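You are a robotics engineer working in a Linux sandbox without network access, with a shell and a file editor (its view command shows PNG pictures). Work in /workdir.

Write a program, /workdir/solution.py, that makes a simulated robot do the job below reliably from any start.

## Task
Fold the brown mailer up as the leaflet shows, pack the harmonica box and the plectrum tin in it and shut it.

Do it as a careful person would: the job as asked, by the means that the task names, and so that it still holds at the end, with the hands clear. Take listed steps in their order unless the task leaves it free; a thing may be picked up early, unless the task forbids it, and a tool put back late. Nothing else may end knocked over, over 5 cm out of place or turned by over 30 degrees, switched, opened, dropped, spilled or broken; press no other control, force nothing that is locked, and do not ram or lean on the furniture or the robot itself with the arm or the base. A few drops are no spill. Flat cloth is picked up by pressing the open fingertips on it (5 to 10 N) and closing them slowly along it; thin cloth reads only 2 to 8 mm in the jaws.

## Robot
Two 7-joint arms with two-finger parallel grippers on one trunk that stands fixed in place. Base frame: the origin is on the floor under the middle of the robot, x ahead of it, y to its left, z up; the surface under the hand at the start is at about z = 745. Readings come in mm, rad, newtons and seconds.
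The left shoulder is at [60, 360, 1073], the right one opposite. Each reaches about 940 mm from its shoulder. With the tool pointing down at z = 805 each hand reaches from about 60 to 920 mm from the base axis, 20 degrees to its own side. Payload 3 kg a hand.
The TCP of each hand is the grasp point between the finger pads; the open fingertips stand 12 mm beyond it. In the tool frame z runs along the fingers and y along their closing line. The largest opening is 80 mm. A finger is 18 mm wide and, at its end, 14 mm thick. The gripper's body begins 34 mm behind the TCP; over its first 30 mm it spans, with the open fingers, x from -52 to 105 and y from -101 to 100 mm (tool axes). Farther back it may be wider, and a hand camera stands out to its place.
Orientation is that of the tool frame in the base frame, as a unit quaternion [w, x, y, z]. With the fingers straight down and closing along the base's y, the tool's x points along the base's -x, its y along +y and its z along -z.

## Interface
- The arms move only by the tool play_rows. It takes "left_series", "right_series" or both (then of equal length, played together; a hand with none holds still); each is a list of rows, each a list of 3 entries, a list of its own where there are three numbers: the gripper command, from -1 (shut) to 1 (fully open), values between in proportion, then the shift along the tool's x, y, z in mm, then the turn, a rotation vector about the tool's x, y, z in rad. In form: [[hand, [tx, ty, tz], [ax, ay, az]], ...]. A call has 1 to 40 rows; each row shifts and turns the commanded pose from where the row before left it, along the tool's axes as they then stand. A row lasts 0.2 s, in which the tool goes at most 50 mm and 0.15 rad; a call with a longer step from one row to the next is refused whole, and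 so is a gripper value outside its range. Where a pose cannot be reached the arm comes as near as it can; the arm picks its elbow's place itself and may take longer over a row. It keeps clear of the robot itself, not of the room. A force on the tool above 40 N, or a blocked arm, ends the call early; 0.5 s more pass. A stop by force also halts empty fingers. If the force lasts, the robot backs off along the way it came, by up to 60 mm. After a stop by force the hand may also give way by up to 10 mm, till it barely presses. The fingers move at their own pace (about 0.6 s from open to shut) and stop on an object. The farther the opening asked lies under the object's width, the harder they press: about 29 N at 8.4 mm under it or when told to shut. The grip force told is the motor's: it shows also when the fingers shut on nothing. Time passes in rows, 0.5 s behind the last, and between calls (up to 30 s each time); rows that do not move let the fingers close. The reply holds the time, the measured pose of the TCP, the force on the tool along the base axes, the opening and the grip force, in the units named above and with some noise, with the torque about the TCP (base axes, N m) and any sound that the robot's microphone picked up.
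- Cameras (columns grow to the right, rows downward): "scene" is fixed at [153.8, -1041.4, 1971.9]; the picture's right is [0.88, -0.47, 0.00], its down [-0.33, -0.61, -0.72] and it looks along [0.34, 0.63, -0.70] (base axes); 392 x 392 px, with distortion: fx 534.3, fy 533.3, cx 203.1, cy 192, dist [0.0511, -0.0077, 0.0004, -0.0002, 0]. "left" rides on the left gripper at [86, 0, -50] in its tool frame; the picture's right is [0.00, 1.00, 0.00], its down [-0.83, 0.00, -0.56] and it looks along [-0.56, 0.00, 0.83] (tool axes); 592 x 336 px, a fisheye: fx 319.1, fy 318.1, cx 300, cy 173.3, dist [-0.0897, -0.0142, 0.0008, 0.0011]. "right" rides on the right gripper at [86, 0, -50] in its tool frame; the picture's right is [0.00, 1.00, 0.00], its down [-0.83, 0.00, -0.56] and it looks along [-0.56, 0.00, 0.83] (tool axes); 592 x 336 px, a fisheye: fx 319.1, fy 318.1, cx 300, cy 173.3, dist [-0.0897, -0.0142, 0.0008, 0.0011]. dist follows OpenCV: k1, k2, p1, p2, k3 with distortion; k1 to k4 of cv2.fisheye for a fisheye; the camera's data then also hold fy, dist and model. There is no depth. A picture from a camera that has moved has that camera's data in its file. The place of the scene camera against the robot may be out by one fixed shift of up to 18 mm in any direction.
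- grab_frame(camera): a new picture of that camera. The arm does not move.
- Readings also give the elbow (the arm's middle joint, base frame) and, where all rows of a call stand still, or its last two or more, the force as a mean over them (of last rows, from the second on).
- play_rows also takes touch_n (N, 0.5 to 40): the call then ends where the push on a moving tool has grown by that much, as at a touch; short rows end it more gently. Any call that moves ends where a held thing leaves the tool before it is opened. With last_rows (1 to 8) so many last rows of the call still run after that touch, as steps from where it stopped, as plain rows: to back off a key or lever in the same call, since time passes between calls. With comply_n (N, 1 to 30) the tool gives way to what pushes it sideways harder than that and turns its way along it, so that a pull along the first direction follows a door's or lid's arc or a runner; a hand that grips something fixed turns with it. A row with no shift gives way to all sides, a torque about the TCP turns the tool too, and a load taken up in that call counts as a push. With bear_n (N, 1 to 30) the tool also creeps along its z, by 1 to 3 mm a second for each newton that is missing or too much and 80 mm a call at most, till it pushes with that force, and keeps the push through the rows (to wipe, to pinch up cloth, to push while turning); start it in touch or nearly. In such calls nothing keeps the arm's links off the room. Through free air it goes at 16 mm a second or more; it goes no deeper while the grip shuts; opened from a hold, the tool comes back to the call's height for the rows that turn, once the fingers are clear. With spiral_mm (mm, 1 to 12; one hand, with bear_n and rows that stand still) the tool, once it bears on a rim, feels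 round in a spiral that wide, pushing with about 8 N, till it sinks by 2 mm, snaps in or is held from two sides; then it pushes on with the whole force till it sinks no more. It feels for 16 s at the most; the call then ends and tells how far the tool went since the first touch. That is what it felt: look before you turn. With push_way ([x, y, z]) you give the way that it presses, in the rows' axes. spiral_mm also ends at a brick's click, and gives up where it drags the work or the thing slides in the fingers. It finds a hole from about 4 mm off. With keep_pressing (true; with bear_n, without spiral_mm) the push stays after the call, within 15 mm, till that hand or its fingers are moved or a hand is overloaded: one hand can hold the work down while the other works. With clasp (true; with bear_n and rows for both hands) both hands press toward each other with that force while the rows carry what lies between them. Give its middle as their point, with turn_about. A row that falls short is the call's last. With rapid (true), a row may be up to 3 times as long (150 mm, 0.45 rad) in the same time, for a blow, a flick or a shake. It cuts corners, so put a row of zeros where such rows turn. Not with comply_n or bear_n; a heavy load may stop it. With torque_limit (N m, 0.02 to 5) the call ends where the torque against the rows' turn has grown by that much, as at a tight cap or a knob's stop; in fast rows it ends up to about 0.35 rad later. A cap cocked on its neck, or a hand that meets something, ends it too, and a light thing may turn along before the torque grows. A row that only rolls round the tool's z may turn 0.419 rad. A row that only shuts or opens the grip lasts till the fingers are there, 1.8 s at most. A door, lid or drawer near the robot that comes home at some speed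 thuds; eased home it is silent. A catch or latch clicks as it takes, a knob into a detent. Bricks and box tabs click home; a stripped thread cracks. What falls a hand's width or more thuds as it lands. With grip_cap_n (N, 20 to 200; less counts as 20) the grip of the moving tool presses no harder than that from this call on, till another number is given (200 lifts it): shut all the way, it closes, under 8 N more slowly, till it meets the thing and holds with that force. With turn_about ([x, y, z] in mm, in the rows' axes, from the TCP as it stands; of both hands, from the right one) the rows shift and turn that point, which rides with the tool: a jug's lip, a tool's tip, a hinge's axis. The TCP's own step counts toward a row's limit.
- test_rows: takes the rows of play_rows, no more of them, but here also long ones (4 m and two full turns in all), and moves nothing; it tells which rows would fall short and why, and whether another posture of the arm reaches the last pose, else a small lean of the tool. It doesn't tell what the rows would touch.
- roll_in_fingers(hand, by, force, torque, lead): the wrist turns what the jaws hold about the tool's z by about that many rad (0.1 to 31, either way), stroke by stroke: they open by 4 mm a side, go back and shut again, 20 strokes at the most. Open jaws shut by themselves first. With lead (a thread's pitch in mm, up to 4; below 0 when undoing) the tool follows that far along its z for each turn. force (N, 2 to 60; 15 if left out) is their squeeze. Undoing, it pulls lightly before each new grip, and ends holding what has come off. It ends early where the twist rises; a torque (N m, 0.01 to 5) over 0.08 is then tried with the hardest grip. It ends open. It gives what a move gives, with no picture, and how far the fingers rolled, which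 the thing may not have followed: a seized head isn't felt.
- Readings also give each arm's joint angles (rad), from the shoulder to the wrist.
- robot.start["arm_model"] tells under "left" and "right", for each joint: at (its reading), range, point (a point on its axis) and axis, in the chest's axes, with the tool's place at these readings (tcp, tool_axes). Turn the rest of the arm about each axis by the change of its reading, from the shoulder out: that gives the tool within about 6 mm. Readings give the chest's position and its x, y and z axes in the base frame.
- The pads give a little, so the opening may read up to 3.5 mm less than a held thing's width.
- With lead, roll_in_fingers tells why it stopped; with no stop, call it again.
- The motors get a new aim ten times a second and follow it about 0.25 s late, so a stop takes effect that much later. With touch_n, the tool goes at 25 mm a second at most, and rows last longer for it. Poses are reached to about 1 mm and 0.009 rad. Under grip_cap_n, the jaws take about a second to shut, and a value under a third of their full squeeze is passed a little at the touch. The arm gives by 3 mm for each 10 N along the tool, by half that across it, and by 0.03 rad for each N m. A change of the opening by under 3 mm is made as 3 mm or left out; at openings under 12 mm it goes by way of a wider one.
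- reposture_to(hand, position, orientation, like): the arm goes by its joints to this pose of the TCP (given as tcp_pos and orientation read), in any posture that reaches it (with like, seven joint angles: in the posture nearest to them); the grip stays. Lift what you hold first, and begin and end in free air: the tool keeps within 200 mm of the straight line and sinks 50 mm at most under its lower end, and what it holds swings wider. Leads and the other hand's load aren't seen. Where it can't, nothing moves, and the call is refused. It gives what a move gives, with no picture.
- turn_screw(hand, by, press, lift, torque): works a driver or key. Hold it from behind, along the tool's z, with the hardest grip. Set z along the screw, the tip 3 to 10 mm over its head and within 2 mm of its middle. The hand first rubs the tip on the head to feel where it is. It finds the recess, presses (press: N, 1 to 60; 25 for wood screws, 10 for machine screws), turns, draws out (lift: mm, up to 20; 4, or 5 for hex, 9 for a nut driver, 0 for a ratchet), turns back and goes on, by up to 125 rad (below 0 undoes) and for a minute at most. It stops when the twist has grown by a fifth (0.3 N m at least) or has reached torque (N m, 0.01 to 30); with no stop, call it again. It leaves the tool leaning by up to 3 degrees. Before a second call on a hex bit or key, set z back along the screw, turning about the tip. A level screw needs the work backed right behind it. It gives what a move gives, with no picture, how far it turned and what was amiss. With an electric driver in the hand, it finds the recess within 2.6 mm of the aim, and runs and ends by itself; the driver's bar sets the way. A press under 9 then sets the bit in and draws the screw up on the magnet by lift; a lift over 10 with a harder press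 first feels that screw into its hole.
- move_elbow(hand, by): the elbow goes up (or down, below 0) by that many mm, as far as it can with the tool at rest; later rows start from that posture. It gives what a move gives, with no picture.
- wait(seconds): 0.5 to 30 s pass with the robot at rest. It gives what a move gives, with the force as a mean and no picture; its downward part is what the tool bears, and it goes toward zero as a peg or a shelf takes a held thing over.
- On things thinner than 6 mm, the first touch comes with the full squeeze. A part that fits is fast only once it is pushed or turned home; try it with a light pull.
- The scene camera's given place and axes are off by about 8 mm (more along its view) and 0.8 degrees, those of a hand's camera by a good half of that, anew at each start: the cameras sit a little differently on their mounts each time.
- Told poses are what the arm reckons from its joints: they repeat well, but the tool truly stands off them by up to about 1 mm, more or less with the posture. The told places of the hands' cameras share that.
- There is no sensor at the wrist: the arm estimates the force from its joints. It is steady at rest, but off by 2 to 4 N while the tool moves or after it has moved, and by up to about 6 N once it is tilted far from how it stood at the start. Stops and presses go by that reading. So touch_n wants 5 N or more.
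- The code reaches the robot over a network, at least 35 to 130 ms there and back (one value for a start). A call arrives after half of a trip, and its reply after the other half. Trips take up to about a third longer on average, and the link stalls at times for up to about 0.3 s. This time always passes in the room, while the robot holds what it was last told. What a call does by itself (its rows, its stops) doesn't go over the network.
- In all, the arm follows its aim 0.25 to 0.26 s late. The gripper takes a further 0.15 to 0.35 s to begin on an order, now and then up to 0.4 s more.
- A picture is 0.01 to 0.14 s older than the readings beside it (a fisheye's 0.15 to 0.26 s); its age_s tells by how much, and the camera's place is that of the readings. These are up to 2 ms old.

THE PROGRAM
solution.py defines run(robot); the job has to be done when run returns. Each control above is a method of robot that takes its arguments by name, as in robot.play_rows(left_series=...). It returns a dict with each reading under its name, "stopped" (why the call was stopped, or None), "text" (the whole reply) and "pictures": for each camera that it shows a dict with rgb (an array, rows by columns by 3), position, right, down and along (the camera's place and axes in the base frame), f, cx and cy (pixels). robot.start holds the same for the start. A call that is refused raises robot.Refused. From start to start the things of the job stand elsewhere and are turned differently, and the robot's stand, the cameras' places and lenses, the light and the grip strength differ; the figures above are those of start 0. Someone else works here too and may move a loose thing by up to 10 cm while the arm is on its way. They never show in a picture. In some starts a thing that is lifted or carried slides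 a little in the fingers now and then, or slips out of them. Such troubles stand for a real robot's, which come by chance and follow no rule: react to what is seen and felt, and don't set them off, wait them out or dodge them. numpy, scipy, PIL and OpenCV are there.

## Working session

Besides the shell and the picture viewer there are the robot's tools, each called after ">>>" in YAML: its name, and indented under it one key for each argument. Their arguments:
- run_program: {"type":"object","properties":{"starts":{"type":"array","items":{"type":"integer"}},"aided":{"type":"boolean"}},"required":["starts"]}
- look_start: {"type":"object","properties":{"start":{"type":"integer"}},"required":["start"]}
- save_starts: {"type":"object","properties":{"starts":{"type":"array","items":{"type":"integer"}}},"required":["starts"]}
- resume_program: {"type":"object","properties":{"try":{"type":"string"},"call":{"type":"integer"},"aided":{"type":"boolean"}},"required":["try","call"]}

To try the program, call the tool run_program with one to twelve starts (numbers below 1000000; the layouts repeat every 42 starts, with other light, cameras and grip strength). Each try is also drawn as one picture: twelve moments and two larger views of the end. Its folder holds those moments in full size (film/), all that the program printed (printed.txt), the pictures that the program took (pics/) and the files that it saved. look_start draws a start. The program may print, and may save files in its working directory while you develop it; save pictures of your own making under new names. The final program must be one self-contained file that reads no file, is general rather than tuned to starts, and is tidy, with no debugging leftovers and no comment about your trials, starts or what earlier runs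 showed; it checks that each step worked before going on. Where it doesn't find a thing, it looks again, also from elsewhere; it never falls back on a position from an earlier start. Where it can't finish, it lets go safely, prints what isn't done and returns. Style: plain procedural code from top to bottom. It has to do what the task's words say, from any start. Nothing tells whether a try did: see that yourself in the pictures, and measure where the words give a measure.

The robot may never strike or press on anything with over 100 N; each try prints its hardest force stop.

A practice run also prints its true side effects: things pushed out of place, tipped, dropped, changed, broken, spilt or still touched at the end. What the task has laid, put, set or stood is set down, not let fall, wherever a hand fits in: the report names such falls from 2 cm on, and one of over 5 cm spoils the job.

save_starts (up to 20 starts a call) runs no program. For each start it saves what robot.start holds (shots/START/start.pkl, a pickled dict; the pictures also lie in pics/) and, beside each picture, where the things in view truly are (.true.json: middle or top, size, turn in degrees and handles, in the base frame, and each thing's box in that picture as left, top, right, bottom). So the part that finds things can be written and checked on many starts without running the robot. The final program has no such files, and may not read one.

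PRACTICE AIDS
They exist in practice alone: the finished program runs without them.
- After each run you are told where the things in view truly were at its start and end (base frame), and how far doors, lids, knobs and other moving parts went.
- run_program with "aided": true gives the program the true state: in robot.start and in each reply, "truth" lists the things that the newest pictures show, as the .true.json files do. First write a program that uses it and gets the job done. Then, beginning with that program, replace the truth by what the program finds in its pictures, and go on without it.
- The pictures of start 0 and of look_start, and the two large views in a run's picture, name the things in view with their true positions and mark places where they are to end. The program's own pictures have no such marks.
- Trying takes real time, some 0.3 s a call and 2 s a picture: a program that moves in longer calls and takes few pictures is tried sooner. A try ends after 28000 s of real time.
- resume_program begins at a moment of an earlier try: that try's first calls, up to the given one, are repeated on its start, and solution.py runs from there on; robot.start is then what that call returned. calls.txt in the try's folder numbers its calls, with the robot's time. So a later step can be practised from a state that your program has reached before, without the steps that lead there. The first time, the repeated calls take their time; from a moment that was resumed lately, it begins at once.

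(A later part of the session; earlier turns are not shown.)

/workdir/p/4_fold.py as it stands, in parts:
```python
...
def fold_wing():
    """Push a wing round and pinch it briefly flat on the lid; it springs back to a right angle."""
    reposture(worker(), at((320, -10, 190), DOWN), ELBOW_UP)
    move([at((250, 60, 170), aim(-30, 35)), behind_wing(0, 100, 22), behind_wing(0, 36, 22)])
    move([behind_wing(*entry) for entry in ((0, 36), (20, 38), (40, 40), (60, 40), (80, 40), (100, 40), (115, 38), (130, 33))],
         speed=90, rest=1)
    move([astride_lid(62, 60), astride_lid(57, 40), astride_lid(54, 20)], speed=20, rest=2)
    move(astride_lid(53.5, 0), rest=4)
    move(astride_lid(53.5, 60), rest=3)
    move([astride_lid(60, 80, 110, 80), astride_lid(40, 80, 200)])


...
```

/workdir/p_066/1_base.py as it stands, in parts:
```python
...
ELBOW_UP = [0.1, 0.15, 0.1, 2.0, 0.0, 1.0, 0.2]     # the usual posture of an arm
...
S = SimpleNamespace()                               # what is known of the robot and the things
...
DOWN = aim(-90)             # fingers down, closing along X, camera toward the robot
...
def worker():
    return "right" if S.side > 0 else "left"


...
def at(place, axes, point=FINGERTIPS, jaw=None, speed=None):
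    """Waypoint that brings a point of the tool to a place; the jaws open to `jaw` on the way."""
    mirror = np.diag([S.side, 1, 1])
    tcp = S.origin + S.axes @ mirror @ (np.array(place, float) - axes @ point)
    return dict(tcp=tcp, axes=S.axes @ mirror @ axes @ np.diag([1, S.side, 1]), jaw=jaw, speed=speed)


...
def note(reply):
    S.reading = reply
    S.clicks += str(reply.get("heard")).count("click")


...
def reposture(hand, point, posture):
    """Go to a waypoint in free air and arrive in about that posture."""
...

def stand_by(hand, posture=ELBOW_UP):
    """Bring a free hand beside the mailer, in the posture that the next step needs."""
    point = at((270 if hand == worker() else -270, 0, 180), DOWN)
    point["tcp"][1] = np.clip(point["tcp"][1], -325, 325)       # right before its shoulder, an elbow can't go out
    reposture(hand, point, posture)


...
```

```bash
cd /workdir && cp -r p p_070 && python3 - <<'E'
import re
s=open('p/1_base.py').read()
s=s.replace('''def stand_by(hand, posture=ELBOW_UP):''','''def raise_elbow(hand):
    """With its elbow up already, a hand swings little on its way to the usual posture."""
    try:
        note(S.robot.move_elbow(hand=hand, by=400))
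    except S.robot.Refused:
        pass


def stand_by(hand, posture=ELBOW_UP):''')
open('p/1_base.py','w').write(s)
s=open('p/4_fold.py').read()
s=s.replace('''    reposture(worker(), at((320, -10, 190), DOWN), ELBOW_UP)
''','''    raise_elbow(worker())
    reposture(worker(), at((320, -10, 190), DOWN), ELBOW_UP)
''')
open('p/4_fold.py','w').write(s)
E
cat mk; cat x/shim.py | head -90; cat dry.py | head -60
```

```text
#!/usr/bin/env python3
"""mk [final] [truth] [last=N] [resume=RUN:STEP] [verbose=f,g] [extra=file]: build solution.py"""
import sys,glob,pickle,base64,zlib,ast
o=dict((a.split('=')+[1])[:2] for a in sys.argv[1:])
src=''.join(open(f).read() for f in sorted(glob.glob('/workdir/p/[0-9]_*.py')))
if 'final' not in o:
    res=None
    if 'resume' in o:
        r,s=o['resume'].split(':'); d=glob.glob('/workdir/runs/*%s*'%r)[-1]; st=pickle.load(open(d+'/states.pkl','rb'))[int(s)]
        print('resume',d.split('/')[-1],'call',st['calls']); res=base64.b64encode(zlib.compress(pickle.dumps(st)))
    src+='\nUSE_TRUTH=%r; LAST=%d; VERBOSE=%r; RESUME=%r\n'%('truth' in o,int(o.get('last',99)),str(o.get('verbose','')).split(',') if 'verbose' in o else [],res)
    if 'extra' in o: src+=open(o['extra']).read()
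    src+=open('/workdir/x/shim.py').read()
ast.parse(src); open('/workdir/solution.py','w').write(src)


# ================================================================ DEV SHIM
import pickle, re, base64, zlib, traceback, time
np.set_printoptions(suppress=True, precision=1, linewidth=200)
D = SimpleNamespace(T={}, calls=0, views=[], old={}, states={}, rec=[], depth=0, fresh=set())
def print(*a):
    with open('log.txt', 'a') as f: f.write(' '.join(str(x) for x in a) + '\n')
LONG = {'front': 'front wall', 'back': 'back wall', 'lid': 'lid', 'tuck': 'tuck flap'}
SHORT = {'front': 'F', 'back': 'B', 'lid': 'L', 'tuck': 'T'}
for _s in HANDS:
    for _a, _b, _c in (('front ear', 'front ear', 'fe'), ('back ear', 'back ear', 'be'), ('wing', 'lid wing', 'w'), ('outer', 'outer wall', 'o'), ('top', 'wall top', 't'), ('inner', 'inner wall', 'i')):
        LONG[_s + ' ' + _a] = _s + ' ' + _b; SHORT[_s + ' ' + _a] = _s[0] + _c
def d_truth(r):
    for t in r.get('truth') or []: D.T[t['name'].replace('brown mailer ', '')] = t
    D.fresh = {t['name'].replace('brown mailer ', '') for t in r.get('truth') or []} or D.fresh
def d_state(name='brown mailer'):
    if name not in D.T: return None
    t = D.T[name]; s = dict(x=t['centre'][0], y=t['centre'][1], yaw=t['yaw'])
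    if name == 'brown mailer':
        s.update({k: D.T[v]['now'] for k, v in LONG.items() if v in D.T}, tip=t['tilt'] if t['tilt'] > 8 else 0)
        if s['tip']: s['x'], s['y'] = placed(s, (0, -56.5 * (1 - cos_sin(s['tip'])[0])))
    return s
def d_diff(s, t, per=360):
    if s is None or t is None: return 'None'
    e = rz(t['yaw'])[:2, :2].T @ [s['x'] - t['x'], s['y'] - t['y']]
    return '%.1f,%.1f,%.1f' % (*e, wrap(s['yaw'] - t['yaw'], per))
def d_status(tag):
    s = '%d %.0fs %s%s' % (D.calls, S.reading['time_s'], '  ' * D.depth, tag)
    for h in HANDS:
        F = S.axes.T @ S.reading[h + '_wrist_force']; e = S.axes.T @ (measured(h)['tcp'] - S.aimed[h]['tcp']); w = opening(h); bits = ''
        if np.linalg.norm(F) > 6: bits += ' F%d,%d,%d' % tuple(np.round(F))
        if np.linalg.norm(e) > 3: bits += ' e%d,%d,%d' % tuple(np.round(e))
        if abs(w - S.jaw[h]) > 1.5: bits += ' w%.1f' % w
        if bits: s += ' |' + h[0] + bits
    t = d_state()
    if t:
        ch = ['%s=%.0f' % (SHORT[k], t[k]) for k in SHORT if k in t and abs(t[k] - D.old.get(k, 0)) > 2.5]
        for k in SHORT:
            if k in t and abs(t[k] - D.old.get(k, 0)) > 2.5: D.old[k] = t[k]
        if ch: s += ' > ' + ' '.join(ch)
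        m = D.T['brown mailer']; c = S.axes.T @ (np.array(m['centre']) - S.origin) - [0, 0, 1]; dy = wrap(m['yaw'] - S.yaw)
        if hasattr(S, 'place') and (np.abs(c).max() > 2.5 or abs(dy) > 1.5 or m['tilt'] > 2): s += ' M%d,%d,%d y%d t%d' % (*np.round(c), dy, m['tilt'])
    return s
class DRobot:
    def __init__(s, robot): s.r = robot; s.start = robot.start; s.Refused = robot.Refused; d_truth(robot.start)
    def __getattr__(s, name):
        def call(**k):
            D.calls += 1; r = getattr(s.r, name)(**k); d_truth(r)
            if name != 'grab_frame':
                extra = [re.sub(r'out of reach, approached as far as the arm can|the arm would|\(1 is at the shoulder.*?\)|\(the readings are.*', '', l)[:110] for l in r['text'].split('\n') if l and not l.startswith(('left_', 'right_', 'chest', 'time_s', 'left joints', 'right joints', 'stops so far'))]
                if extra: print('   !! call', D.calls, extra)
            return r
        return call
def d_wrap(name, after=None, quiet=False):
    f = globals()[name]
    def g(*a, **k):
        D.depth += not quiet
        try: out = f(*a, **k)
        finally: D.depth -= not quiet
        if after: out = after(out, *a, **k)
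        if not quiet: print(d_status(name + ('-' if S.side < 0 else '') + (' ' + a[0][:4] if a and isinstance(a[0], str) else '')))
        return out
    globals()[name] = g
def d_shot(view, hand):
    D.views.append(dict(call=D.calls, hand=hand, pic={k: v for k, v in view.items() if k not in ('chroma', 'masks')}, truth=dict(D.T), fresh=set(D.fresh), belief=dict(getattr(S, 'mailer', {})), items=dict(S.items), mount=dict(S.mount), green=dict(S.green), side=S.side))
    return view
def d_track(ok, views, changed):
    t = d_state(); D.views[-1]['changed'] = changed; D.views[-1]['n'] = len(views)
    if t:
        off = ['%s %.0f/%.0f' % (SHORT.get(k, k), S.mailer.get(k, 0), t[k]) for k in list(SHORT) + ['tip'] if k in t and (k in changed or abs(S.mailer.get(k, 0) - t[k]) > 7) and (k == 'tip' or LONG[k] in D.fresh)]
        print('      seen', 'ok' if ok else 'LOST', '%.2f' % D.missed, d_diff(S.mailer, t), '; '.join(off))
        if USE_TRUTH:
            if not ok or max(abs(float(v)) for v in d_diff(S.mailer, t).split(',')) > 3.5: S.mailer.update(x=t['x'], y=t['y'], yaw=t['yaw'])
            S.mailer.update({k: v for k, v in t.items() if k in LONG and LONG[k] in D.fresh and abs(S.mailer.get(k, 0) - v) > 7}); return True
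    else: print('      seen', ok, '%.2f' % D.missed, {SHORT.get(k, k): round(v) for k, v in S.mailer.items() if k in changed or k in ('x', 'y', 'yaw')})
    return ok
def d_item(s, name, views, z=0):
    if len(views) == 1 or s is None: print('      item', name[:4], d_diff(s, d_state(name), 180), 'true', D.T.get(name, {}).get('centre'), D.T.get(name, {}).get('tilt'))
    return s
def d_blank(s, views, *a):
    print('      blank', s and np.round(list(s.values())), d_diff(s, d_state())); return s
def d_move(ok, *a, **k):
    for h in HANDS:
        if distance(measured(h), S.aimed[h])[1] > 0.05: print('   ~~ turn', D.calls, h, '%.3f' % distance(measured(h), S.aimed[h])[1])
    if VERBOSE and any(f.name in VERBOSE for f in traceback.extract_stack()[-5:]): print(d_status('.'))
    D.rec.append(dict(call=D.calls, T=dict(D.T), r={k: v for k, v in S.reading.items() if k.startswith(('left', 'right', 'time'))}))
    return ok
def d_tab(tag):
    h = worker(); m = D.T['brown mailer']; Q = rz(m['yaw']); p = measured(h); tip = Q.T @ (p['tcp'] + 12 * p['axes'][:, 2] - [*m['centre'][:2], 745])
"""dry.py [layout ...] | place=x,y : kinematic dry run of the final program with stand-in vision"""
import sys,os,glob,traceback; sys.path.insert(0,'/workdir'); os.chdir('/tmp')
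from kin import *
import geo
def segd(a,b,c,d):
    t=np.linspace(0,1,6)[:,None]; return np.linalg.norm((a+t*(b-a))[:,None]-(c+t*(d-c))[None],axis=-1).min()
class Fake:
    class Refused(Exception): pass
    def __init__(s):
        s.q={h:MD[h][0].copy() for h in MD}; s.P={h:fk(h,s.q[h])[:2] for h in MD}; s.g={h:80 for h in MD}; s.t=0; s.w={}; s.start=s.rep()
    def rep(s):
        r=dict(time_s=s.t,heard='click, click',stopped=None,text='')
        for h in MD:
            q=Rot.from_matrix(s.P[h][1]).as_quat(); r.update({h+'_tcp_pos':s.P[h][0],h+'_orientation':np.roll(q,1),h+'_wrist_force':[0,0,0],h+'_grip_width':max(3*(h!=ns['worker']() or not any(f.name=='leave_card' for f in traceback.extract_stack())) if hasattr(ns['S'],'side') else 3,s.g[h])})
        return r
    def reposture_to(s,hand,position,orientation,like):
        s.P[hand]=(A(position),Rot.from_quat(np.roll(orientation,-1)).as_matrix()); s.q[hand]=ik(hand,*s.P[hand],A(like))[0]; return s.rep()
    def play_rows(s,**k):
        rows={h:k[h+'_series'] for h in MD if h+'_series' in k}; s.t+=.6
        st=[f for f in traceback.extract_stack()[:-2] if f.filename=='prog' and f.name not in ('move','play','move_hand')]; where='%s%s:%d'%(st[-1].name,'-'*(ns['S'].side<0),st[-1].lineno)
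        def rec(kind,v,lim,x=''):
            if v<lim and v<s.w.get((where,kind),(1e9,))[0]: s.w[where,kind]=(v,x,i)
        for i in range(len(next(iter(rows.values())))):
            s.t+=.2
            for h in rows:
                g,d,a=rows[h][i]; assert np.linalg.norm(d)<=50 and np.linalg.norm(a)<=.15 and abs(g)<=1,where
                p,R=s.P[h]; s.P[h]=(p+R@A(d),R@Rot.from_rotvec(a).as_matrix()); s.g[h]=round(40*g+40)
                s.q[h],e=ik(h,*s.P[h],s.q[h],10); rg=MD[h][1]; m=np.minimum(s.q[h]-rg[:,0],rg[:,1]-s.q[h])
                rec(h[0]+'j',m.min(),.08,m.argmin()+1); rec('err',-e,-4,h[0])
            pts={h:fk(h,s.q[h])[2] for h in MD}
            rec('wrists',np.linalg.norm(pts['left'][5]-pts['right'][5]),250); rec('armz',min(pts[h][5][2] for h in MD)-745,130)
            if np.linalg.norm(s.P['left'][0]-s.P['right'][0])<260: rec('hands',geo.handgap(*[(*s.P[h],s.g[h]) for h in MD]),6)
        return s.rep()
src=''.join(open(f).read() for f in sorted(glob.glob('/workdir/p/[0-9]_*.py'))); open('/tmp/all.py','w').write(src)
L=pickle.load(open('/workdir/layouts.pkl','rb'))
for arg in sys.argv[1:]:
    ns={}; exec(compile(src,'prog','exec'),ns); S=ns['S']; n,*opt=arg.split(','); n,*xy=n.split(':'); T=L[int(n)]; G=ns['GRID']
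    g=lambda k:dict(x=T[k]['centre'][0],y=T[k]['centre'][1],yaw=T[k]['yaw'])
    edge,left=pickle.load(open('/workdir/tables.pkl','rb'))[int(n)]
    def survey():
        S.mailer=g('brown mailer'); S.items={k:g(k) for k in ns['SIZES']}; S.edge=edge; S.top=(G[...,0]>edge)&(G[...,1]<left)
        lf=T.get('leaflet'); lf=dict(x=lf['centre'][0],y=lf['centre'][1],yaw=lf['yaw']) if lf and 'centre' in lf else dict(x=edge+562,y=left-320,yaw=-90)
        S.clutter=ns['cover']([ns['placed'](lf,ns['rectangle'](-210,210,-97,97))])|S.top&(G[...,1]<left-765)
        S.place=dict(x=max(456,np.clip(480,edge+90,edge+170)),y=np.clip(0,left-380,left-300),yaw=-90); S.place.update(zip('xy',map(float,xy))); S.edge=min(edge,S.place['x']-90) if xy else edge; print('##',arg,edge,left,list(S.place.values()))
    def push(start,end,c,f=ns['push_blank']): f(start,end,c); S.mailer=dict(end); print('  push',np.round(list(end.values())),c)
    def park(name,spot,f=ns['park']): print('  park',name,spot); f(name,spot)
    ns.update(push_blank=push,park=park,shoot=lambda h:None,update_items=lambda v:None,find_blank=lambda v,*a:S.mailer,track=lambda v,c:True,require=lambda c,t:None,find_item=lambda n,v,z=0:dict(S.items[n]),has_item=lambda n:True,
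              bear_down=lambda f:ns['move'](hold=ns['by'](ns['holder'](),(0,0,-7))) or True,look_inside=lambda n,c=[0]:(ns['move'](ns['at']((45,0,200),ns['aim'](0,-12),jaw=80)),c.append(0),(0,30*(len(c)>2),0))[-1])
    ns['STEPS']=((survey,''),(ns['lay_out'],'')) if opt else ((survey,''),)+ns['STEPS'][1:]
    rb=Fake(); ns['run'](rb); print('  %.0fs'%rb.t,'; '.join('%s %s%s=%.2f@%d'%(w,k,x,v,i) for (w,k),(v,x,i) in rb.w.items()))
```

```bash
cd /workdir && sed -n 90,140p x/shim.py | cut -c1-260; sed -i 's/^    def reposture_to(s,hand/    def move_elbow(s,hand,by): return s.rep()\n&/' dry.py; ./mk && wc -l solution.py
```

```text
    h = worker(); m = D.T['brown mailer']; Q = rz(m['yaw']); p = measured(h); tip = Q.T @ (p['tcp'] + 12 * p['axes'][:, 2] - [*m['centre'][:2], 745])
    o, t, i = [D.T[h + ' ' + k]['now'] for k in ('outer wall', 'wall top', 'inner wall')]
    A = np.radians([o, o + t, o + t + i]); L = np.array([63.5, 6.5, 64.2])
    print('   %d %-12s' % (D.calls, tag), 'z %.1f Fz %.0f' % (tip[2], S.reading[h + '_wrist_force'][2]), 'w', opening(h), 'gf %.0f' % S.reading[h + '_gripper_force'], 'o %.0f t %.0f i %.0f tab %.1f,%.1f' % (o, t, i, 88 + L @ np.cos(A), 1.5 + L @ np.sin(A)), 'B
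_press_wall = press_wall
def press_wall(*stages):
    for st in stages:
        _press_wall(st)
        if D.T and st[0] < 22: d_tab(str(st))
_flatten_top = flatten_top
def flatten_top(*a):
    _flatten_top(*a)
    if D.T: d_tab('flat')
def d_survey(out):
    print('      edge %.0f place' % S.edge, [int(v) for v in S.place.values()], d_diff(S.mailer, d_state())); return out
def d_push(out, start, end, corners):
    print('      push to', np.round(list(end.values())), corners); return out
def d_fit(out, *a):
    D.missed = out[1]; return out
d_wrap('fit', d_fit, True); d_wrap('shoot', d_shot, True); d_wrap('track', d_track, True); d_wrap('find_item', d_item, True); d_wrap('find_blank', d_blank, True); d_wrap('move', d_move, True)
_move = move
def move(work=None, hold=None, speed=200, rest=0, **k):
    if isinstance(work, list) and not hold and traceback.extract_stack()[-2].name in VERBOSE and len(work) > 5:
        return all([_move(work[i:i + 2], None, speed, 0, **k) for i in range(0, len(work), 2)])
    return _move(work, hold, speed, rest, **k)
d_wrap('survey', d_survey); d_wrap('push_blank', d_push, True)
for _n in ('pick park carry start_back_wall fold_front_wall fold_back_wall fold_back_ear fold_front_ear hold_flap hold_leaning_front hold_upright_front straighten_walls '
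           'raise_side_wall roll_inner_wall latch_inner_wall fold_wing let_go_of_front hold_top fold_tuck shut_lid back_off seek leave_card draw_near').split(): d_wrap(_n)
def run(robot):
    begin(DRobot(robot)); first = 0
    if RESUME:
        st = pickle.loads(zlib.decompress(base64.b64decode(RESUME))); first = st.pop('step'); D.calls = st.pop('calls'); D.T = {**st.pop('T'), **D.T}; vars(S).update(st)
    try:
        for i, (step, what) in enumerate(STEPS):
            if i < first: continue
            D.states[i] = dict({k: v for k, v in vars(S).items() if k not in ('robot', 'reading')}, step=i, calls=D.calls, T=dict(D.T)); D.states[i] = pickle.loads(pickle.dumps(D.states[i]))
            if i >= LAST: break
            print('#### step', i, step.__name__, 'from call', D.calls); globals()[step.__name__]()
        else:
            print('DONE')
            if D.T: S.robot.grab_frame(camera='scene'); D.old = {}; print(d_status('end'), [np.round(S.axes.T @ (np.array(D.T[k]['centre']) - S.origin)) for k in SIZES if k in D.T])
    except (RuntimeError, robot.Refused) as trouble:
        print(d_status('FAILED %s' % trouble)); print(' < '.join('%s:%d' % (f.name, f.lineno) for f in traceback.extract_tb(trouble.__traceback__)[::-1] if f.name != 'g'))
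    except Exception:
        print('CRASH', traceback.format_exc())
    finally:
        pickle.dump(D.views, open('views.pkl', 'wb')); pickle.dump(D.states, open('states.pkl', 'wb')); pickle.dump(D.rec, open('rec.pkl', 'wb'))
def d_adopt(call, frame=None, jaw=None):
    D.calls = call; S.aimed = {h: measured(h) for h in HANDS}; S.jaw = {h: opening(h) for h in HANDS}; S.jaw.update(jaw or {})
    S.robot.grab_frame(camera='scene'); S.mailer = d_state(); set_frame(*(frame or (S.mailer['x'], S.mailer['y'], S.mailer['yaw'])))
    for k in SIZES: S.items[k] = d_state(k) or S.items[k]
1788 solution.py
```

```bash
cd /workdir && sed -i "s/seek leave_card draw_near')/seek leave_card draw_near raise_elbow')/" x/shim.py && ./mk
```

```text
(no output)
```

>>> run_program:
  starts: [476,477,478,479,480,483,485,488,490,501,507,515]
  aided: true

```text
start 476: the program ran to its end; ended at 773 s after 335 calls; force stops 0; side effects: none; picture: runs/071_start476/film.png
truly, at the start (base frame, mm): brown mailer middle [531.0, 37.0, 746.0], turned 16.0 degrees; harmonica box middle [697.0, 264.0, 756.0], turned -143.0 degrees; brown mailer inside top [529.0, 41.0, 748.0], turned 16.0 degrees; plectrum tin middle [675.0, -249.0, 754.0], turned 20.0 degrees; brown mailer lid middle [481.0, 204.0, 746.0], turned to -0.0 degrees (shut 90.0, open 0.0); brown mailer right lid wing middle [578.0, 233.0, 746.0], turned to 0.0 degrees (shut 90.0, open 0.0); brown mailer tuck flap middle [458.0, 284.0, 746.0], turned to -0.0 degrees (shut 90.0, open 0.0); brown mailer back wall middle [506.0, 121.0, 746.0], turned to -0.0 degrees (shut 90.0, open 0.0); brown mailer right back ear middle [612.0, 151.0, 746.0], turned to 0.0 degrees (shut 90.0, open 0.0); brown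 mailer left lid wing middle [385.0, 176.0, 746.0], turned to 0.0 degrees (shut 90.0, open 0.0); brown mailer left front ear middle [449.0, -77.0, 746.0], turned to -0.0 degrees (shut 90.0, open 0.0); brown mailer left back ear middle [401.0, 89.0, 746.0], turned to 0.0 degrees (shut 90.0, open 0.0); brown mailer right outer wall middle [646.0, 71.0, 746.0], turned to -0.0 degrees (shut 90.0, open 0.0); brown mailer front wall middle [555.0, -47.0, 746.0], turned to 0.0 degrees (shut 90.0, open 0.0); brown mailer right wall top middle [679.0, 80.0, 746.0], turned to 0.0 degrees (shut 90.0, open 0.0); reel nut middle [440.0, -405.0, 752.0], turned -90.0 degrees
truly, at the end (base frame, mm): brown mailer left wall top middle [478.0, 85.0, 810.0], turned to 88.7 degrees (shut 90.0, open 0.0); brown mailer right wall top middle [483.0, -85.0, 810.0], turned to 87.4 degrees (shut 90.0, open 0.0); brown mailer left lid wing middle [479.0, 75.0, 786.0], turned to 94.6 degrees (shut 90.0, open 0.0); brown mailer left outer wall middle [478.0, 89.0, 778.0], turned to 89.6 degrees (shut 90.0, open 0.0); brown mailer right lid wing middle [483.0, -76.0, 786.0], turned to 93.3 degrees (shut 90.0, open 0.0); brown mailer right outer wall middle [483.0, -88.0, 778.0], turned to 89.6 degrees (shut 90.0, open 0.0); brown mailer left inner wall middle [478.0, 81.0, 779.0], turned to 90.7 degrees (shut 90.0, open 0.0); brown mailer right inner wall middle [483.0, -81.0, 779.0], turned to 92.0 degrees (shut 90.0, open 0.0); brown mailer lid middle [481.0, 0.0, 809.0], turned to 89.4 degrees (shut 90.0, open 0.0); brown mailer tuck flap middle [426.0, -1.0, 781.0], turned to 90.2 degrees (shut 90.0, open 0.0); brown mailer front wall middle [423.0, -1.0, 778.0], turned to 89.3 degrees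 (shut 90.0, open 0.0); brown mailer back wall middle [536.0, 2.0, 778.0], turned to 91.0 degrees (shut 90.0, open 0.0); reel nut middle [440.0, -405.0, 752.0], turned -90.0 degrees; reel table middle [515.0, -420.0, 752.0], turned -90.0 degrees; roller cap middle [460.0, -500.0, 751.0], turned -90.0 degrees; guide roller middle [525.0, -500.0, 754.0], turned -90.0 degrees
truly, parts that move: brown mailer lid turns from 90 (shut) to 0 (open) degrees: -0 at the start, -105.1 to 89.4 on the way, 89.4 at the end; brown mailer right lid wing turns from 90 (shut) to 0 (open) degrees: 0 at the start, -0.7 to 172 on the way, 93.3 at the end; brown mailer tuck flap turns from 90 (shut) to 0 (open) degrees: -0 at the start, -2.7 to 109.3 on the way, 90.2 at the end; brown mailer back wall turns from 90 (shut) to 0 (open) degrees: -0 at the start, -3.8 to 135 on the way, 91 at the end; brown mailer right back ear turns from 90 (shut) to 0 (open) degrees: 0 at the start, -0.8 to 170.1 on the way, 89.5 at the end; brown mailer left lid wing turns from 90 (shut) to 0 (open) degrees: 0 at the start, -0.3 to 172 on the way, 94.6 at the end; brown mailer left front ear turns from 90 (shut) to 0 (open) degrees: -0 at the start, -0 to 155.3 on the way, 89.5 at the end; brown mailer left back ear turns from 90 (shut) to 0 (open) degrees: 0 at the start, -0.8 to 171.1 on the way, 89.5 at the end

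start 477: the program ran to its end; ended at 703 s after 318 calls; force stops 0; side effects: none; picture: runs/071_start477/film.png
truly, at the start (base frame, mm): brown mailer middle [530.0, 52.0, 746.0], turned -92.0 degrees; harmonica box middle [702.0, 238.0, 756.0], turned 51.0 degrees; brown mailer inside top [534.0, 52.0, 748.0], turned -92.0 degrees; plectrum tin middle [644.0, -212.0, 754.0], turned -36.0 degrees; brown mailer right inner wall middle [523.0, -137.0, 746.0], turned to 0.0 degrees (shut 90.0, open 0.0); brown mailer right wall top middle [525.0, -103.0, 746.0], turned to 0.0 degrees (shut 90.0, open 0.0); brown mailer right outer wall middle [526.0, -68.0, 746.0], turned to -0.0 degrees (shut 90.0, open 0.0); brown mailer right front ear middle [440.0, -55.0, 746.0], turned to -0.0 degrees (shut 90.0, open 0.0); brown mailer right back ear middle [613.0, -61.0, 746.0], turned to 0.0 degrees (shut 90.0, open 0.0); brown mailer left inner wall middle [537.0, 241.0, 746.0], turned to 0.0 degrees (shut 90.0, open 0.0); reel nut middle [440.0, -405.0, 752.0], turned -90.0 degrees; brown mailer left wall top middle [536.0, 207.0, 746.0], turned to 0.0 degrees (shut 90.0, open 0.0); reel table middle [515.0, -420.0, 752.0], turned -90.0 degrees; brown mailer left outer wall middle [535.0, 172.0, 746.0], turned to -0.0 degrees (shut 90.0, open 0.0); brown mailer right lid wing middle [701.0, -54.0, 746.0], turned to 0.0 degrees (shut 90.0, open 0.0); brown mailer left front ear middle [448.0, 165.0, 746.0], turned to -0.0 degrees (shut 90.0, open 0.0)
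truly, at the end (base frame, mm): brown mailer left wall top middle [482.0, 91.0, 810.0], turned to 89.4 degrees (shut 90.0, open 0.0); brown mailer right wall top middle [484.0, -80.0, 810.0], turned to 87.5 degrees (shut 90.0, open 0.0); brown mailer left lid wing middle [483.0, 81.0, 785.0], turned to 94.3 degrees (shut 90.0, open 0.0); brown mailer left outer wall middle [482.0, 94.0, 778.0], turned to 89.6 degrees (shut 90.0, open 0.0); brown mailer left inner wall middle [482.0, 87.0, 779.0], turned to 90.0 degrees (shut 90.0, open 0.0); brown mailer right lid wing middle [485.0, -70.0, 785.0], turned to 93.0 degrees (shut 90.0, open 0.0); brown mailer right outer wall middle [484.0, -83.0, 778.0], turned to 89.6 degrees (shut 90.0, open 0.0); brown mailer right inner wall middle [484.0, -76.0, 779.0], turned to 91.8 degrees (shut 90.0, open 0.0); brown mailer lid middle [484.0, 5.0, 808.0], turned to 90.3 degrees (shut 90.0, open 0.0); brown mailer tuck flap middle [429.0, 5.0, 779.0], turned to 89.3 degrees (shut 90.0, open 0.0); brown mailer front wall middle [426.0, 5.0, 778.0], turned to 89.3 degrees (shut 90.0, open 0.0); brown mailer back wall middle [539.0, 6.0, 778.0], turned to 91.0 degrees (shut 90.0, open 0.0); reel nut middle [440.0, -405.0, 752.0], turned -90.0 degrees; reel table middle [515.0, -420.0, 752.0], turned -90.0 degrees; playback head middle [390.0, -485.0, 765.0], turned -90.0 degrees; roller cap middle [460.0, -500.0, 751.0], turned -90.0 degrees
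truly, parts that move: brown mailer right inner wall turns from 90 (shut) to 0 (open) degrees: 0 at the start, -0.4 to 113.8 on the way, 91.8 at the end; brown mailer right wall top turns from 90 (shut) to 0 (open) degrees: 0 at the start, -0.7 to 91.3 on the way, 87.5 at the end; brown mailer right outer wall turns from 90 (shut) to 0 (open) degrees: -0 at the start, -2.6 to 90.5 on the way, 89.6 at the end; brown mailer right front ear turns from 90 (shut) to 0 (open) degrees: -0 at the start, -0 to 153 on the way, 89.5 at the end; brown mailer right back ear turns from 90 (shut) to 0 (open) degrees: 0 at the start, -0.8 to 169 on the way, 89.5 at the end; brown mailer left inner wall turns from 90 (shut) to 0 (open) degrees: 0 at the start, -0.5 to 106.6 on the way, 90 at the end; brown mailer left wall top turns from 90 (shut) to 0 (open) degrees: 0 at the start, -0.7 to 99.2 on the way, 89.4 at the end; brown mailer left outer wall turns from 90 (shut) to 0 (open) degrees: -0 at the start, -2.7 to 90.5 on the way, 89.6 at the end

start 478: the program ran to its end; ended at 671 s after 297 calls; force stops 1, the hardest at 40 N; side effects: none; picture: runs/071_start478/film.png
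truly, at the start (base frame, mm): brown mailer middle [510.0, 97.0, 746.0], turned -120.0 degrees; harmonica box middle [695.0, 312.0, 756.0], turned -98.0 degrees; brown mailer inside top [514.0, 95.0, 748.0], turned -120.0 degrees; plectrum tin middle [721.0, -260.0, 754.0], turned -157.0 degrees; brown mailer right lid wing middle [612.0, -77.0, 746.0], turned to 0.0 degrees (shut 90.0, open 0.0); brown mailer tuck flap middle [734.0, -31.0, 746.0], turned to -0.0 degrees (shut 90.0, open 0.0); brown mailer lid middle [662.0, 10.0, 746.0], turned to -0.0 degrees (shut 90.0, open 0.0); brown mailer right back ear middle [531.0, -42.0, 746.0], turned to 0.0 degrees (shut 90.0, open 0.0); brown mailer back wall middle [587.0, 53.0, 746.0], turned to -0.0 degrees (shut 90.0, open 0.0); brown mailer left inner wall middle [604.0, 261.0, 746.0], turned to 0.0 degrees (shut 90.0, open 0.0); brown mailer left wall top middle [587.0, 231.0, 746.0], turned to 0.0 degrees (shut 90.0, open 0.0); brown mailer left outer wall middle [570.0, 201.0, 746.0], turned to -0.0 degrees (shut 90.0, open 0.0); brown mailer left front ear middle [489.0, 235.0, 746.0], turned to -0.0 degrees (shut 90.0, open 0.0); brown mailer left lid wing middle [712.0, 97.0, 746.0], turned to 0.0 degrees (shut 90.0, open 0.0); reel table middle [565.0, -370.0, 752.0], turned -90.0 degrees; empty reel middle [690.0, -402.0, 750.0], turned -90.0 degrees
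truly, at the end (base frame, mm): brown mailer left wall top middle [477.0, 137.0, 810.0], turned to 88.3 degrees (shut 90.0, open 0.0); brown mailer right wall top middle [482.0, -33.0, 810.0], turned to 87.4 degrees (shut 90.0, open 0.0); brown mailer left lid wing middle [477.0, 127.0, 786.0], turned to 94.5 degrees (shut 90.0, open 0.0); brown mailer left outer wall middle [476.0, 141.0, 778.0], turned to 89.6 degrees (shut 90.0, open 0.0); brown mailer left inner wall middle [477.0, 133.0, 779.0], turned to 91.0 degrees (shut 90.0, open 0.0); brown mailer right lid wing middle [482.0, -23.0, 786.0], turned to 94.9 degrees (shut 90.0, open 0.0); brown mailer right outer wall middle [482.0, -36.0, 778.0], turned to 89.6 degrees (shut 90.0, open 0.0); brown mailer right inner wall middle [482.0, -29.0, 779.0], turned to 91.9 degrees (shut 90.0, open 0.0); brown mailer lid middle [480.0, 52.0, 809.0], turned to 89.5 degrees (shut 90.0, open 0.0); brown mailer tuck flap middle [425.0, 50.0, 780.0], turned to 90.1 degrees (shut 90.0, open 0.0); brown mailer front wall middle [422.0, 50.0, 778.0], turned to 89.2 degrees (shut 90.0, open 0.0); brown mailer back wall middle [535.0, 54.0, 778.0], turned to 91.1 degrees (shut 90.0, open 0.0); reel nut middle [490.0, -355.0, 752.0], turned -90.0 degrees; reel table middle [565.0, -370.0, 752.0], turned -90.0 degrees; playback head middle [440.0, -435.0, 765.0], turned -90.0 degrees; roller cap middle [510.0, -450.0, 751.0], turned -90.0 degrees
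truly, parts that move: brown mailer right lid wing turns from 90 (shut) to 0 (open) degrees: 0 at the start, 0 to 172 on the way, 94.9 at the end; brown mailer tuck flap turns from 90 (shut) to 0 (open) degrees: -0 at the start, -3.1 to 110.7 on the way, 90.1 at the end; brown mailer lid turns from 90 (shut) to 0 (open) degrees: -0 at the start, -105.9 to 89.5 on the way, 89.5 at the end; brown mailer right back ear turns from 90 (shut) to 0 (open) degrees: 0 at the start, -0.8 to 171.2 on the way, 89.5 at the end; brown mailer back wall turns from 90 (shut) to 0 (open) degrees: -0 at the start, -3 to 134.9 on the way, 91.1 at the end; brown mailer left inner wall turns from 90 (shut) to 0 (open) degrees: 0 at the start, 0 to 108.8 on the way, 91 at the end; brown mailer left wall top turns from 90 (shut) to 0 (open) degrees: 0 at the start, -0.1 to 99 on the way, 88.3 at the end; brown mailer left outer wall turns from 90 (shut) to 0 (open) degrees: -0 at the start, -1.6 to 90.5 on the way, 89.6 at the end

start 479: the program ran to its end; ended at 683 s after 311 calls; force stops 0; side effects: none; picture: runs/071_start479/film.png
truly, at the start (base frame, mm): brown mailer middle [565.0, 7.0, 746.0], turned -108.0 degrees; harmonica box middle [808.0, 171.0, 756.0], turned -96.0 degrees; brown mailer inside top [569.0, 6.0, 748.0], turned -108.0 degrees; plectrum tin middle [824.0, -276.0, 754.0], turned 84.0 degrees; brown mailer left inner wall middle [624.0, 187.0, 746.0], turned to 0.0 degrees (shut 90.0, open 0.0); brown mailer left wall top middle [613.0, 155.0, 746.0], turned to 0.0 degrees (shut 90.0, open 0.0); brown mailer right inner wall middle [507.0, -173.0, 746.0], turned to 0.0 degrees (shut 90.0, open 0.0); brown mailer left front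 ear middle [517.0, 139.0, 746.0], turned to -0.0 degrees (shut 90.0, open 0.0); brown mailer left outer wall middle [602.0, 121.0, 746.0], turned to -0.0 degrees (shut 90.0, open 0.0); brown mailer right wall top middle [517.0, -140.0, 746.0], turned to 0.0 degrees (shut 90.0, open 0.0); reel nut middle [540.0, -455.0, 752.0], turned -90.0 degrees; brown mailer right outer wall middle [528.0, -107.0, 746.0], turned to -0.0 degrees (shut 90.0, open 0.0); brown mailer left back ear middle [682.0, 85.0, 746.0], turned to 0.0 degrees (shut 90.0, open 0.0); brown mailer right back ear middle [614.0, -124.0, 746.0], turned to 0.0 degrees (shut 90.0, open 0.0); brown mailer front wall middle [482.0, 34.0, 746.0], turned to 0.0 degrees (shut 90.0, open 0.0); reel table middle [615.0, -470.0, 752.0], turned -90.0 degrees
truly, at the end (base frame, mm): brown mailer left wall top middle [522.0, 93.0, 810.0], turned to 89.3 degrees (shut 90.0, open 0.0); brown mailer right wall top middle [521.0, -77.0, 810.0], turned to 87.5 degrees (shut 90.0, open 0.0); brown mailer left lid wing middle [522.0, 83.0, 786.0], turned to 94.5 degrees (shut 90.0, open 0.0); brown mailer left outer wall middle [522.0, 97.0, 778.0], turned to 89.6 degrees (shut 90.0, open 0.0); brown mailer right lid wing middle [521.0, -67.0, 786.0], turned to 95.1 degrees (shut 90.0, open 0.0); brown mailer right outer wall middle [521.0, -80.0, 778.0], turned to 89.6 degrees (shut 90.0, open 0.0); brown mailer left inner wall middle [522.0, 90.0, 779.0], turned to 90.0 degrees (shut 90.0, open 0.0); brown mailer right inner wall middle [521.0, -73.0, 779.0], turned to 91.9 degrees (shut 90.0, open 0.0); brown mailer lid middle [522.0, 8.0, 809.0], turned to 89.2 degrees (shut 90.0, open 0.0); brown mailer tuck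 flap middle [468.0, 9.0, 781.0], turned to 90.4 degrees (shut 90.0, open 0.0); brown mailer front wall middle [465.0, 9.0, 778.0], turned to 89.2 degrees (shut 90.0, open 0.0); brown mailer back wall middle [577.0, 8.0, 778.0], turned to 91.1 degrees (shut 90.0, open 0.0); reel nut middle [540.0, -455.0, 752.0], turned -90.0 degrees; reel table middle [615.0, -470.0, 752.0], turned -90.0 degrees; playback head middle [490.0, -535.0, 765.0], turned -90.0 degrees
truly, parts that move: brown mailer left inner wall turns from 90 (shut) to 0 (open) degrees: 0 at the start, 0 to 109.8 on the way, 90 at the end; brown mailer left wall top turns from 90 (shut) to 0 (open) degrees: 0 at the start, -0.1 to 99.1 on the way, 89.3 at the end; brown mailer right inner wall turns from 90 (shut) to 0 (open) degrees: 0 at the start, 0 to 112.6 on the way, 91.9 at the end; brown mailer left front ear turns from 90 (shut) to 0 (open) degrees: -0 at the start, -0 to 155.1 on the way, 89.5 at the end; brown mailer left outer wall turns from 90 (shut) to 0 (open) degrees: -0 at the start, -0.6 to 90.5 on the way, 89.6 at the end; brown mailer right wall top turns from 90 (shut) to 0 (open) degrees: 0 at the start, -0.1 to 91.6 on the way, 87.5 at the end; brown mailer right outer wall turns from 90 (shut) to 0 (open) degrees: -0 at the start, -1.9 to 90.5 on the way, 89.6 at the end; brown mailer left back ear turns from 90 (shut) to 0 (open) degrees: 0 at the start, -0.9 to 171.8 on the way, 89.5 at the end

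start 480: the program ran to its end; ended at 729 s after 324 calls; force stops 0; side effects: none; picture: runs/071_start480/film.png
truly, at the start (base frame, mm): brown mailer middle [519.0, -75.0, 746.0], turned -70.0 degrees; harmonica box middle [705.0, 154.0, 756.0], turned -171.0 degrees; brown mailer inside top [523.0, -74.0, 748.0], turned -70.0 degrees; plectrum tin middle [721.0, -270.0, 754.0], turned -59.0 degrees; brown mailer left back ear middle [562.0, 58.0, 746.0], turned to 0.0 degrees (shut 90.0, open 0.0); brown mailer left inner wall middle [453.0, 102.0, 746.0], turned to 0.0 degrees (shut 90.0, open 0.0); brown mailer left wall top middle [465.0, 70.0, 746.0], turned to 0.0 degrees (shut 90.0, open 0.0); brown mailer left outer wall middle [477.0, 37.0, 746.0], turned to -0.0 degrees (shut 90.0, open 0.0); brown mailer left lid wing middle [648.0, 80.0, 746.0], turned to 0.0 degrees (shut 90.0, open 0.0); reel table middle [565.0, -470.0, 752.0], turned -90.0 degrees; brown mailer right inner wall middle [585.0, -252.0, 746.0], turned to 0.0 degrees (shut 90.0, open 0.0); reel nut middle [490.0, -455.0, 752.0], turned -90.0 degrees; brown mailer right wall top middle [573.0, -220.0, 746.0], turned to 0.0 degrees (shut 90.0, open 0.0); brown mailer back wall middle [601.0, -44.0, 746.0], turned to -0.0 degrees (shut 90.0, open 0.0); empty reel middle [690.0, -502.0, 750.0], turned -90.0 degrees; brown mailer left front ear middle [399.0, -2.0, 746.0], turned to -0.0 degrees (shut 90.0, open 0.0)
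truly, at the end (base frame, mm): brown mailer left wall top middle [476.0, 85.0, 810.0], turned to 88.6 degrees (shut 90.0, open 0.0); brown mailer right wall top middle [484.0, -85.0, 810.0], turned to 88.0 degrees (shut 90.0, open 0.0); brown mailer left lid wing middle [477.0, 75.0, 785.0], turned to 94.1 degrees (shut 90.0, open 0.0); brown mailer left outer wall middle [476.0, 88.0, 778.0], turned to 89.6 degrees (shut 90.0, open 0.0); brown mailer left inner wall middle [476.0, 81.0, 779.0], turned to 90.7 degrees (shut 90.0, open 0.0); brown mailer right lid wing middle [484.0, -76.0, 785.0], turned to 94.1 degrees (shut 90.0, open 0.0); brown mailer right outer wall middle [484.0, -89.0, 778.0], turned to 89.6 degrees (shut 90.0, open 0.0); brown mailer right inner wall middle [484.0, -82.0, 779.0], turned to 91.3 degrees (shut 90.0, open 0.0); brown mailer lid middle [480.0, 0.0, 808.0], turned to 90.2 degrees (shut 90.0, open 0.0); brown mailer tuck flap middle [426.0, -3.0, 779.0], turned to 89.4 degrees (shut 90.0, open 0.0); brown mailer front wall middle [423.0, -3.0, 778.0], turned to 89.2 degrees (shut 90.0, open 0.0); brown mailer back wall middle [536.0, 2.0, 778.0], turned to 91.1 degrees (shut 90.0, open 0.0); reel nut middle [490.0, -455.0, 752.0], turned -90.0 degrees; reel table middle [565.0, -470.0, 752.0], turned -90.0 degrees; playback head middle [440.0, -535.0, 765.0], turned -90.0 degrees; roller cap middle [510.0, -550.0, 751.0], turned -90.0 degrees
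truly, parts that move: brown mailer left back ear turns from 90 (shut) to 0 (open) degrees: 0 at the start, -1 to 172 on the way, 89.5 at the end; brown mailer left inner wall turns from 90 (shut) to 0 (open) degrees: 0 at the start, -0.6 to 110.9 on the way, 90.7 at the end; brown mailer left wall top turns from 90 (shut) to 0 (open) degrees: 0 at the start, -0.8 to 99.1 on the way, 88.6 at the end; brown mailer left outer wall turns from 90 (shut) to 0 (open) degrees: -0 at the start, -2.9 to 90.5 on the way, 89.6 at the end; brown mailer left lid wing turns from 90 (shut) to 0 (open) degrees: 0 at the start, -0.3 to 172 on the way, 94.1 at the end; brown mailer right inner wall turns from 90 (shut) to 0 (open) degrees: 0 at the start, -0.7 to 111.4 on the way, 91.3 at the end; brown mailer right wall top turns from 90 (shut) to 0 (open) degrees: 0 at the start, -0.9 to 98.3 on the way, 88 at the end; brown mailer back wall turns from 90 (shut) to 0 (open) degrees: -0 at the start, -2.8 to 135.2 on the way, 91.1 at the end

start 483: the program ran to its end; ended at 798 s after 355 calls; force stops 1, the hardest at 40 N; side effects: none; picture: runs/071_start483/film.png
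truly, at the start (base frame, mm): brown mailer middle [416.0, -54.0, 746.0], turned -99.0 degrees; harmonica box middle [602.0, 163.0, 756.0], turned -46.0 degrees; brown mailer inside top [420.0, -55.0, 748.0], turned -99.0 degrees; plectrum tin middle [521.0, -366.0, 754.0], turned -107.0 degrees; brown mailer right back ear middle [484.0, -176.0, 746.0], turned to 0.0 degrees (shut 90.0, open 0.0); brown mailer right lid wing middle [573.0, -181.0, 746.0], turned to 0.0 degrees (shut 90.0, open 0.0); brown mailer right inner wall middle [386.0, -241.0, 746.0], turned to 0.0 degrees (shut 90.0, open 0.0); brown mailer right wall top middle [391.0, -207.0, 746.0], turned to 0.0 degrees (shut 90.0, open 0.0); brown mailer right outer wall middle [397.0, -172.0, 746.0], turned to -0.0 degrees (shut 90.0, open 0.0); brown mailer back wall middle [503.0, -68.0, 746.0], turned to -0.0 degrees (shut 90.0, open 0.0); brown mailer left lid wing middle [605.0, 17.0, 746.0], turned to 0.0 degrees (shut 90.0, open 0.0); leaflet middle [853.0, -42.0, 878.0], turned -89.0 degrees; brown mailer lid middle [588.0, -82.0, 746.0], turned to -0.0 degrees (shut 90.0, open 0.0); brown mailer right front ear middle [313.0, -149.0, 746.0], turned to -0.0 degrees (shut 90.0, open 0.0); brown mailer left back ear middle [519.0, 41.0, 746.0], turned to 0.0 degrees (shut 90.0, open 0.0); brown mailer tuck flap middle [670.0, -95.0, 746.0], turned to -0.0 degrees (shut 90.0, open 0.0)
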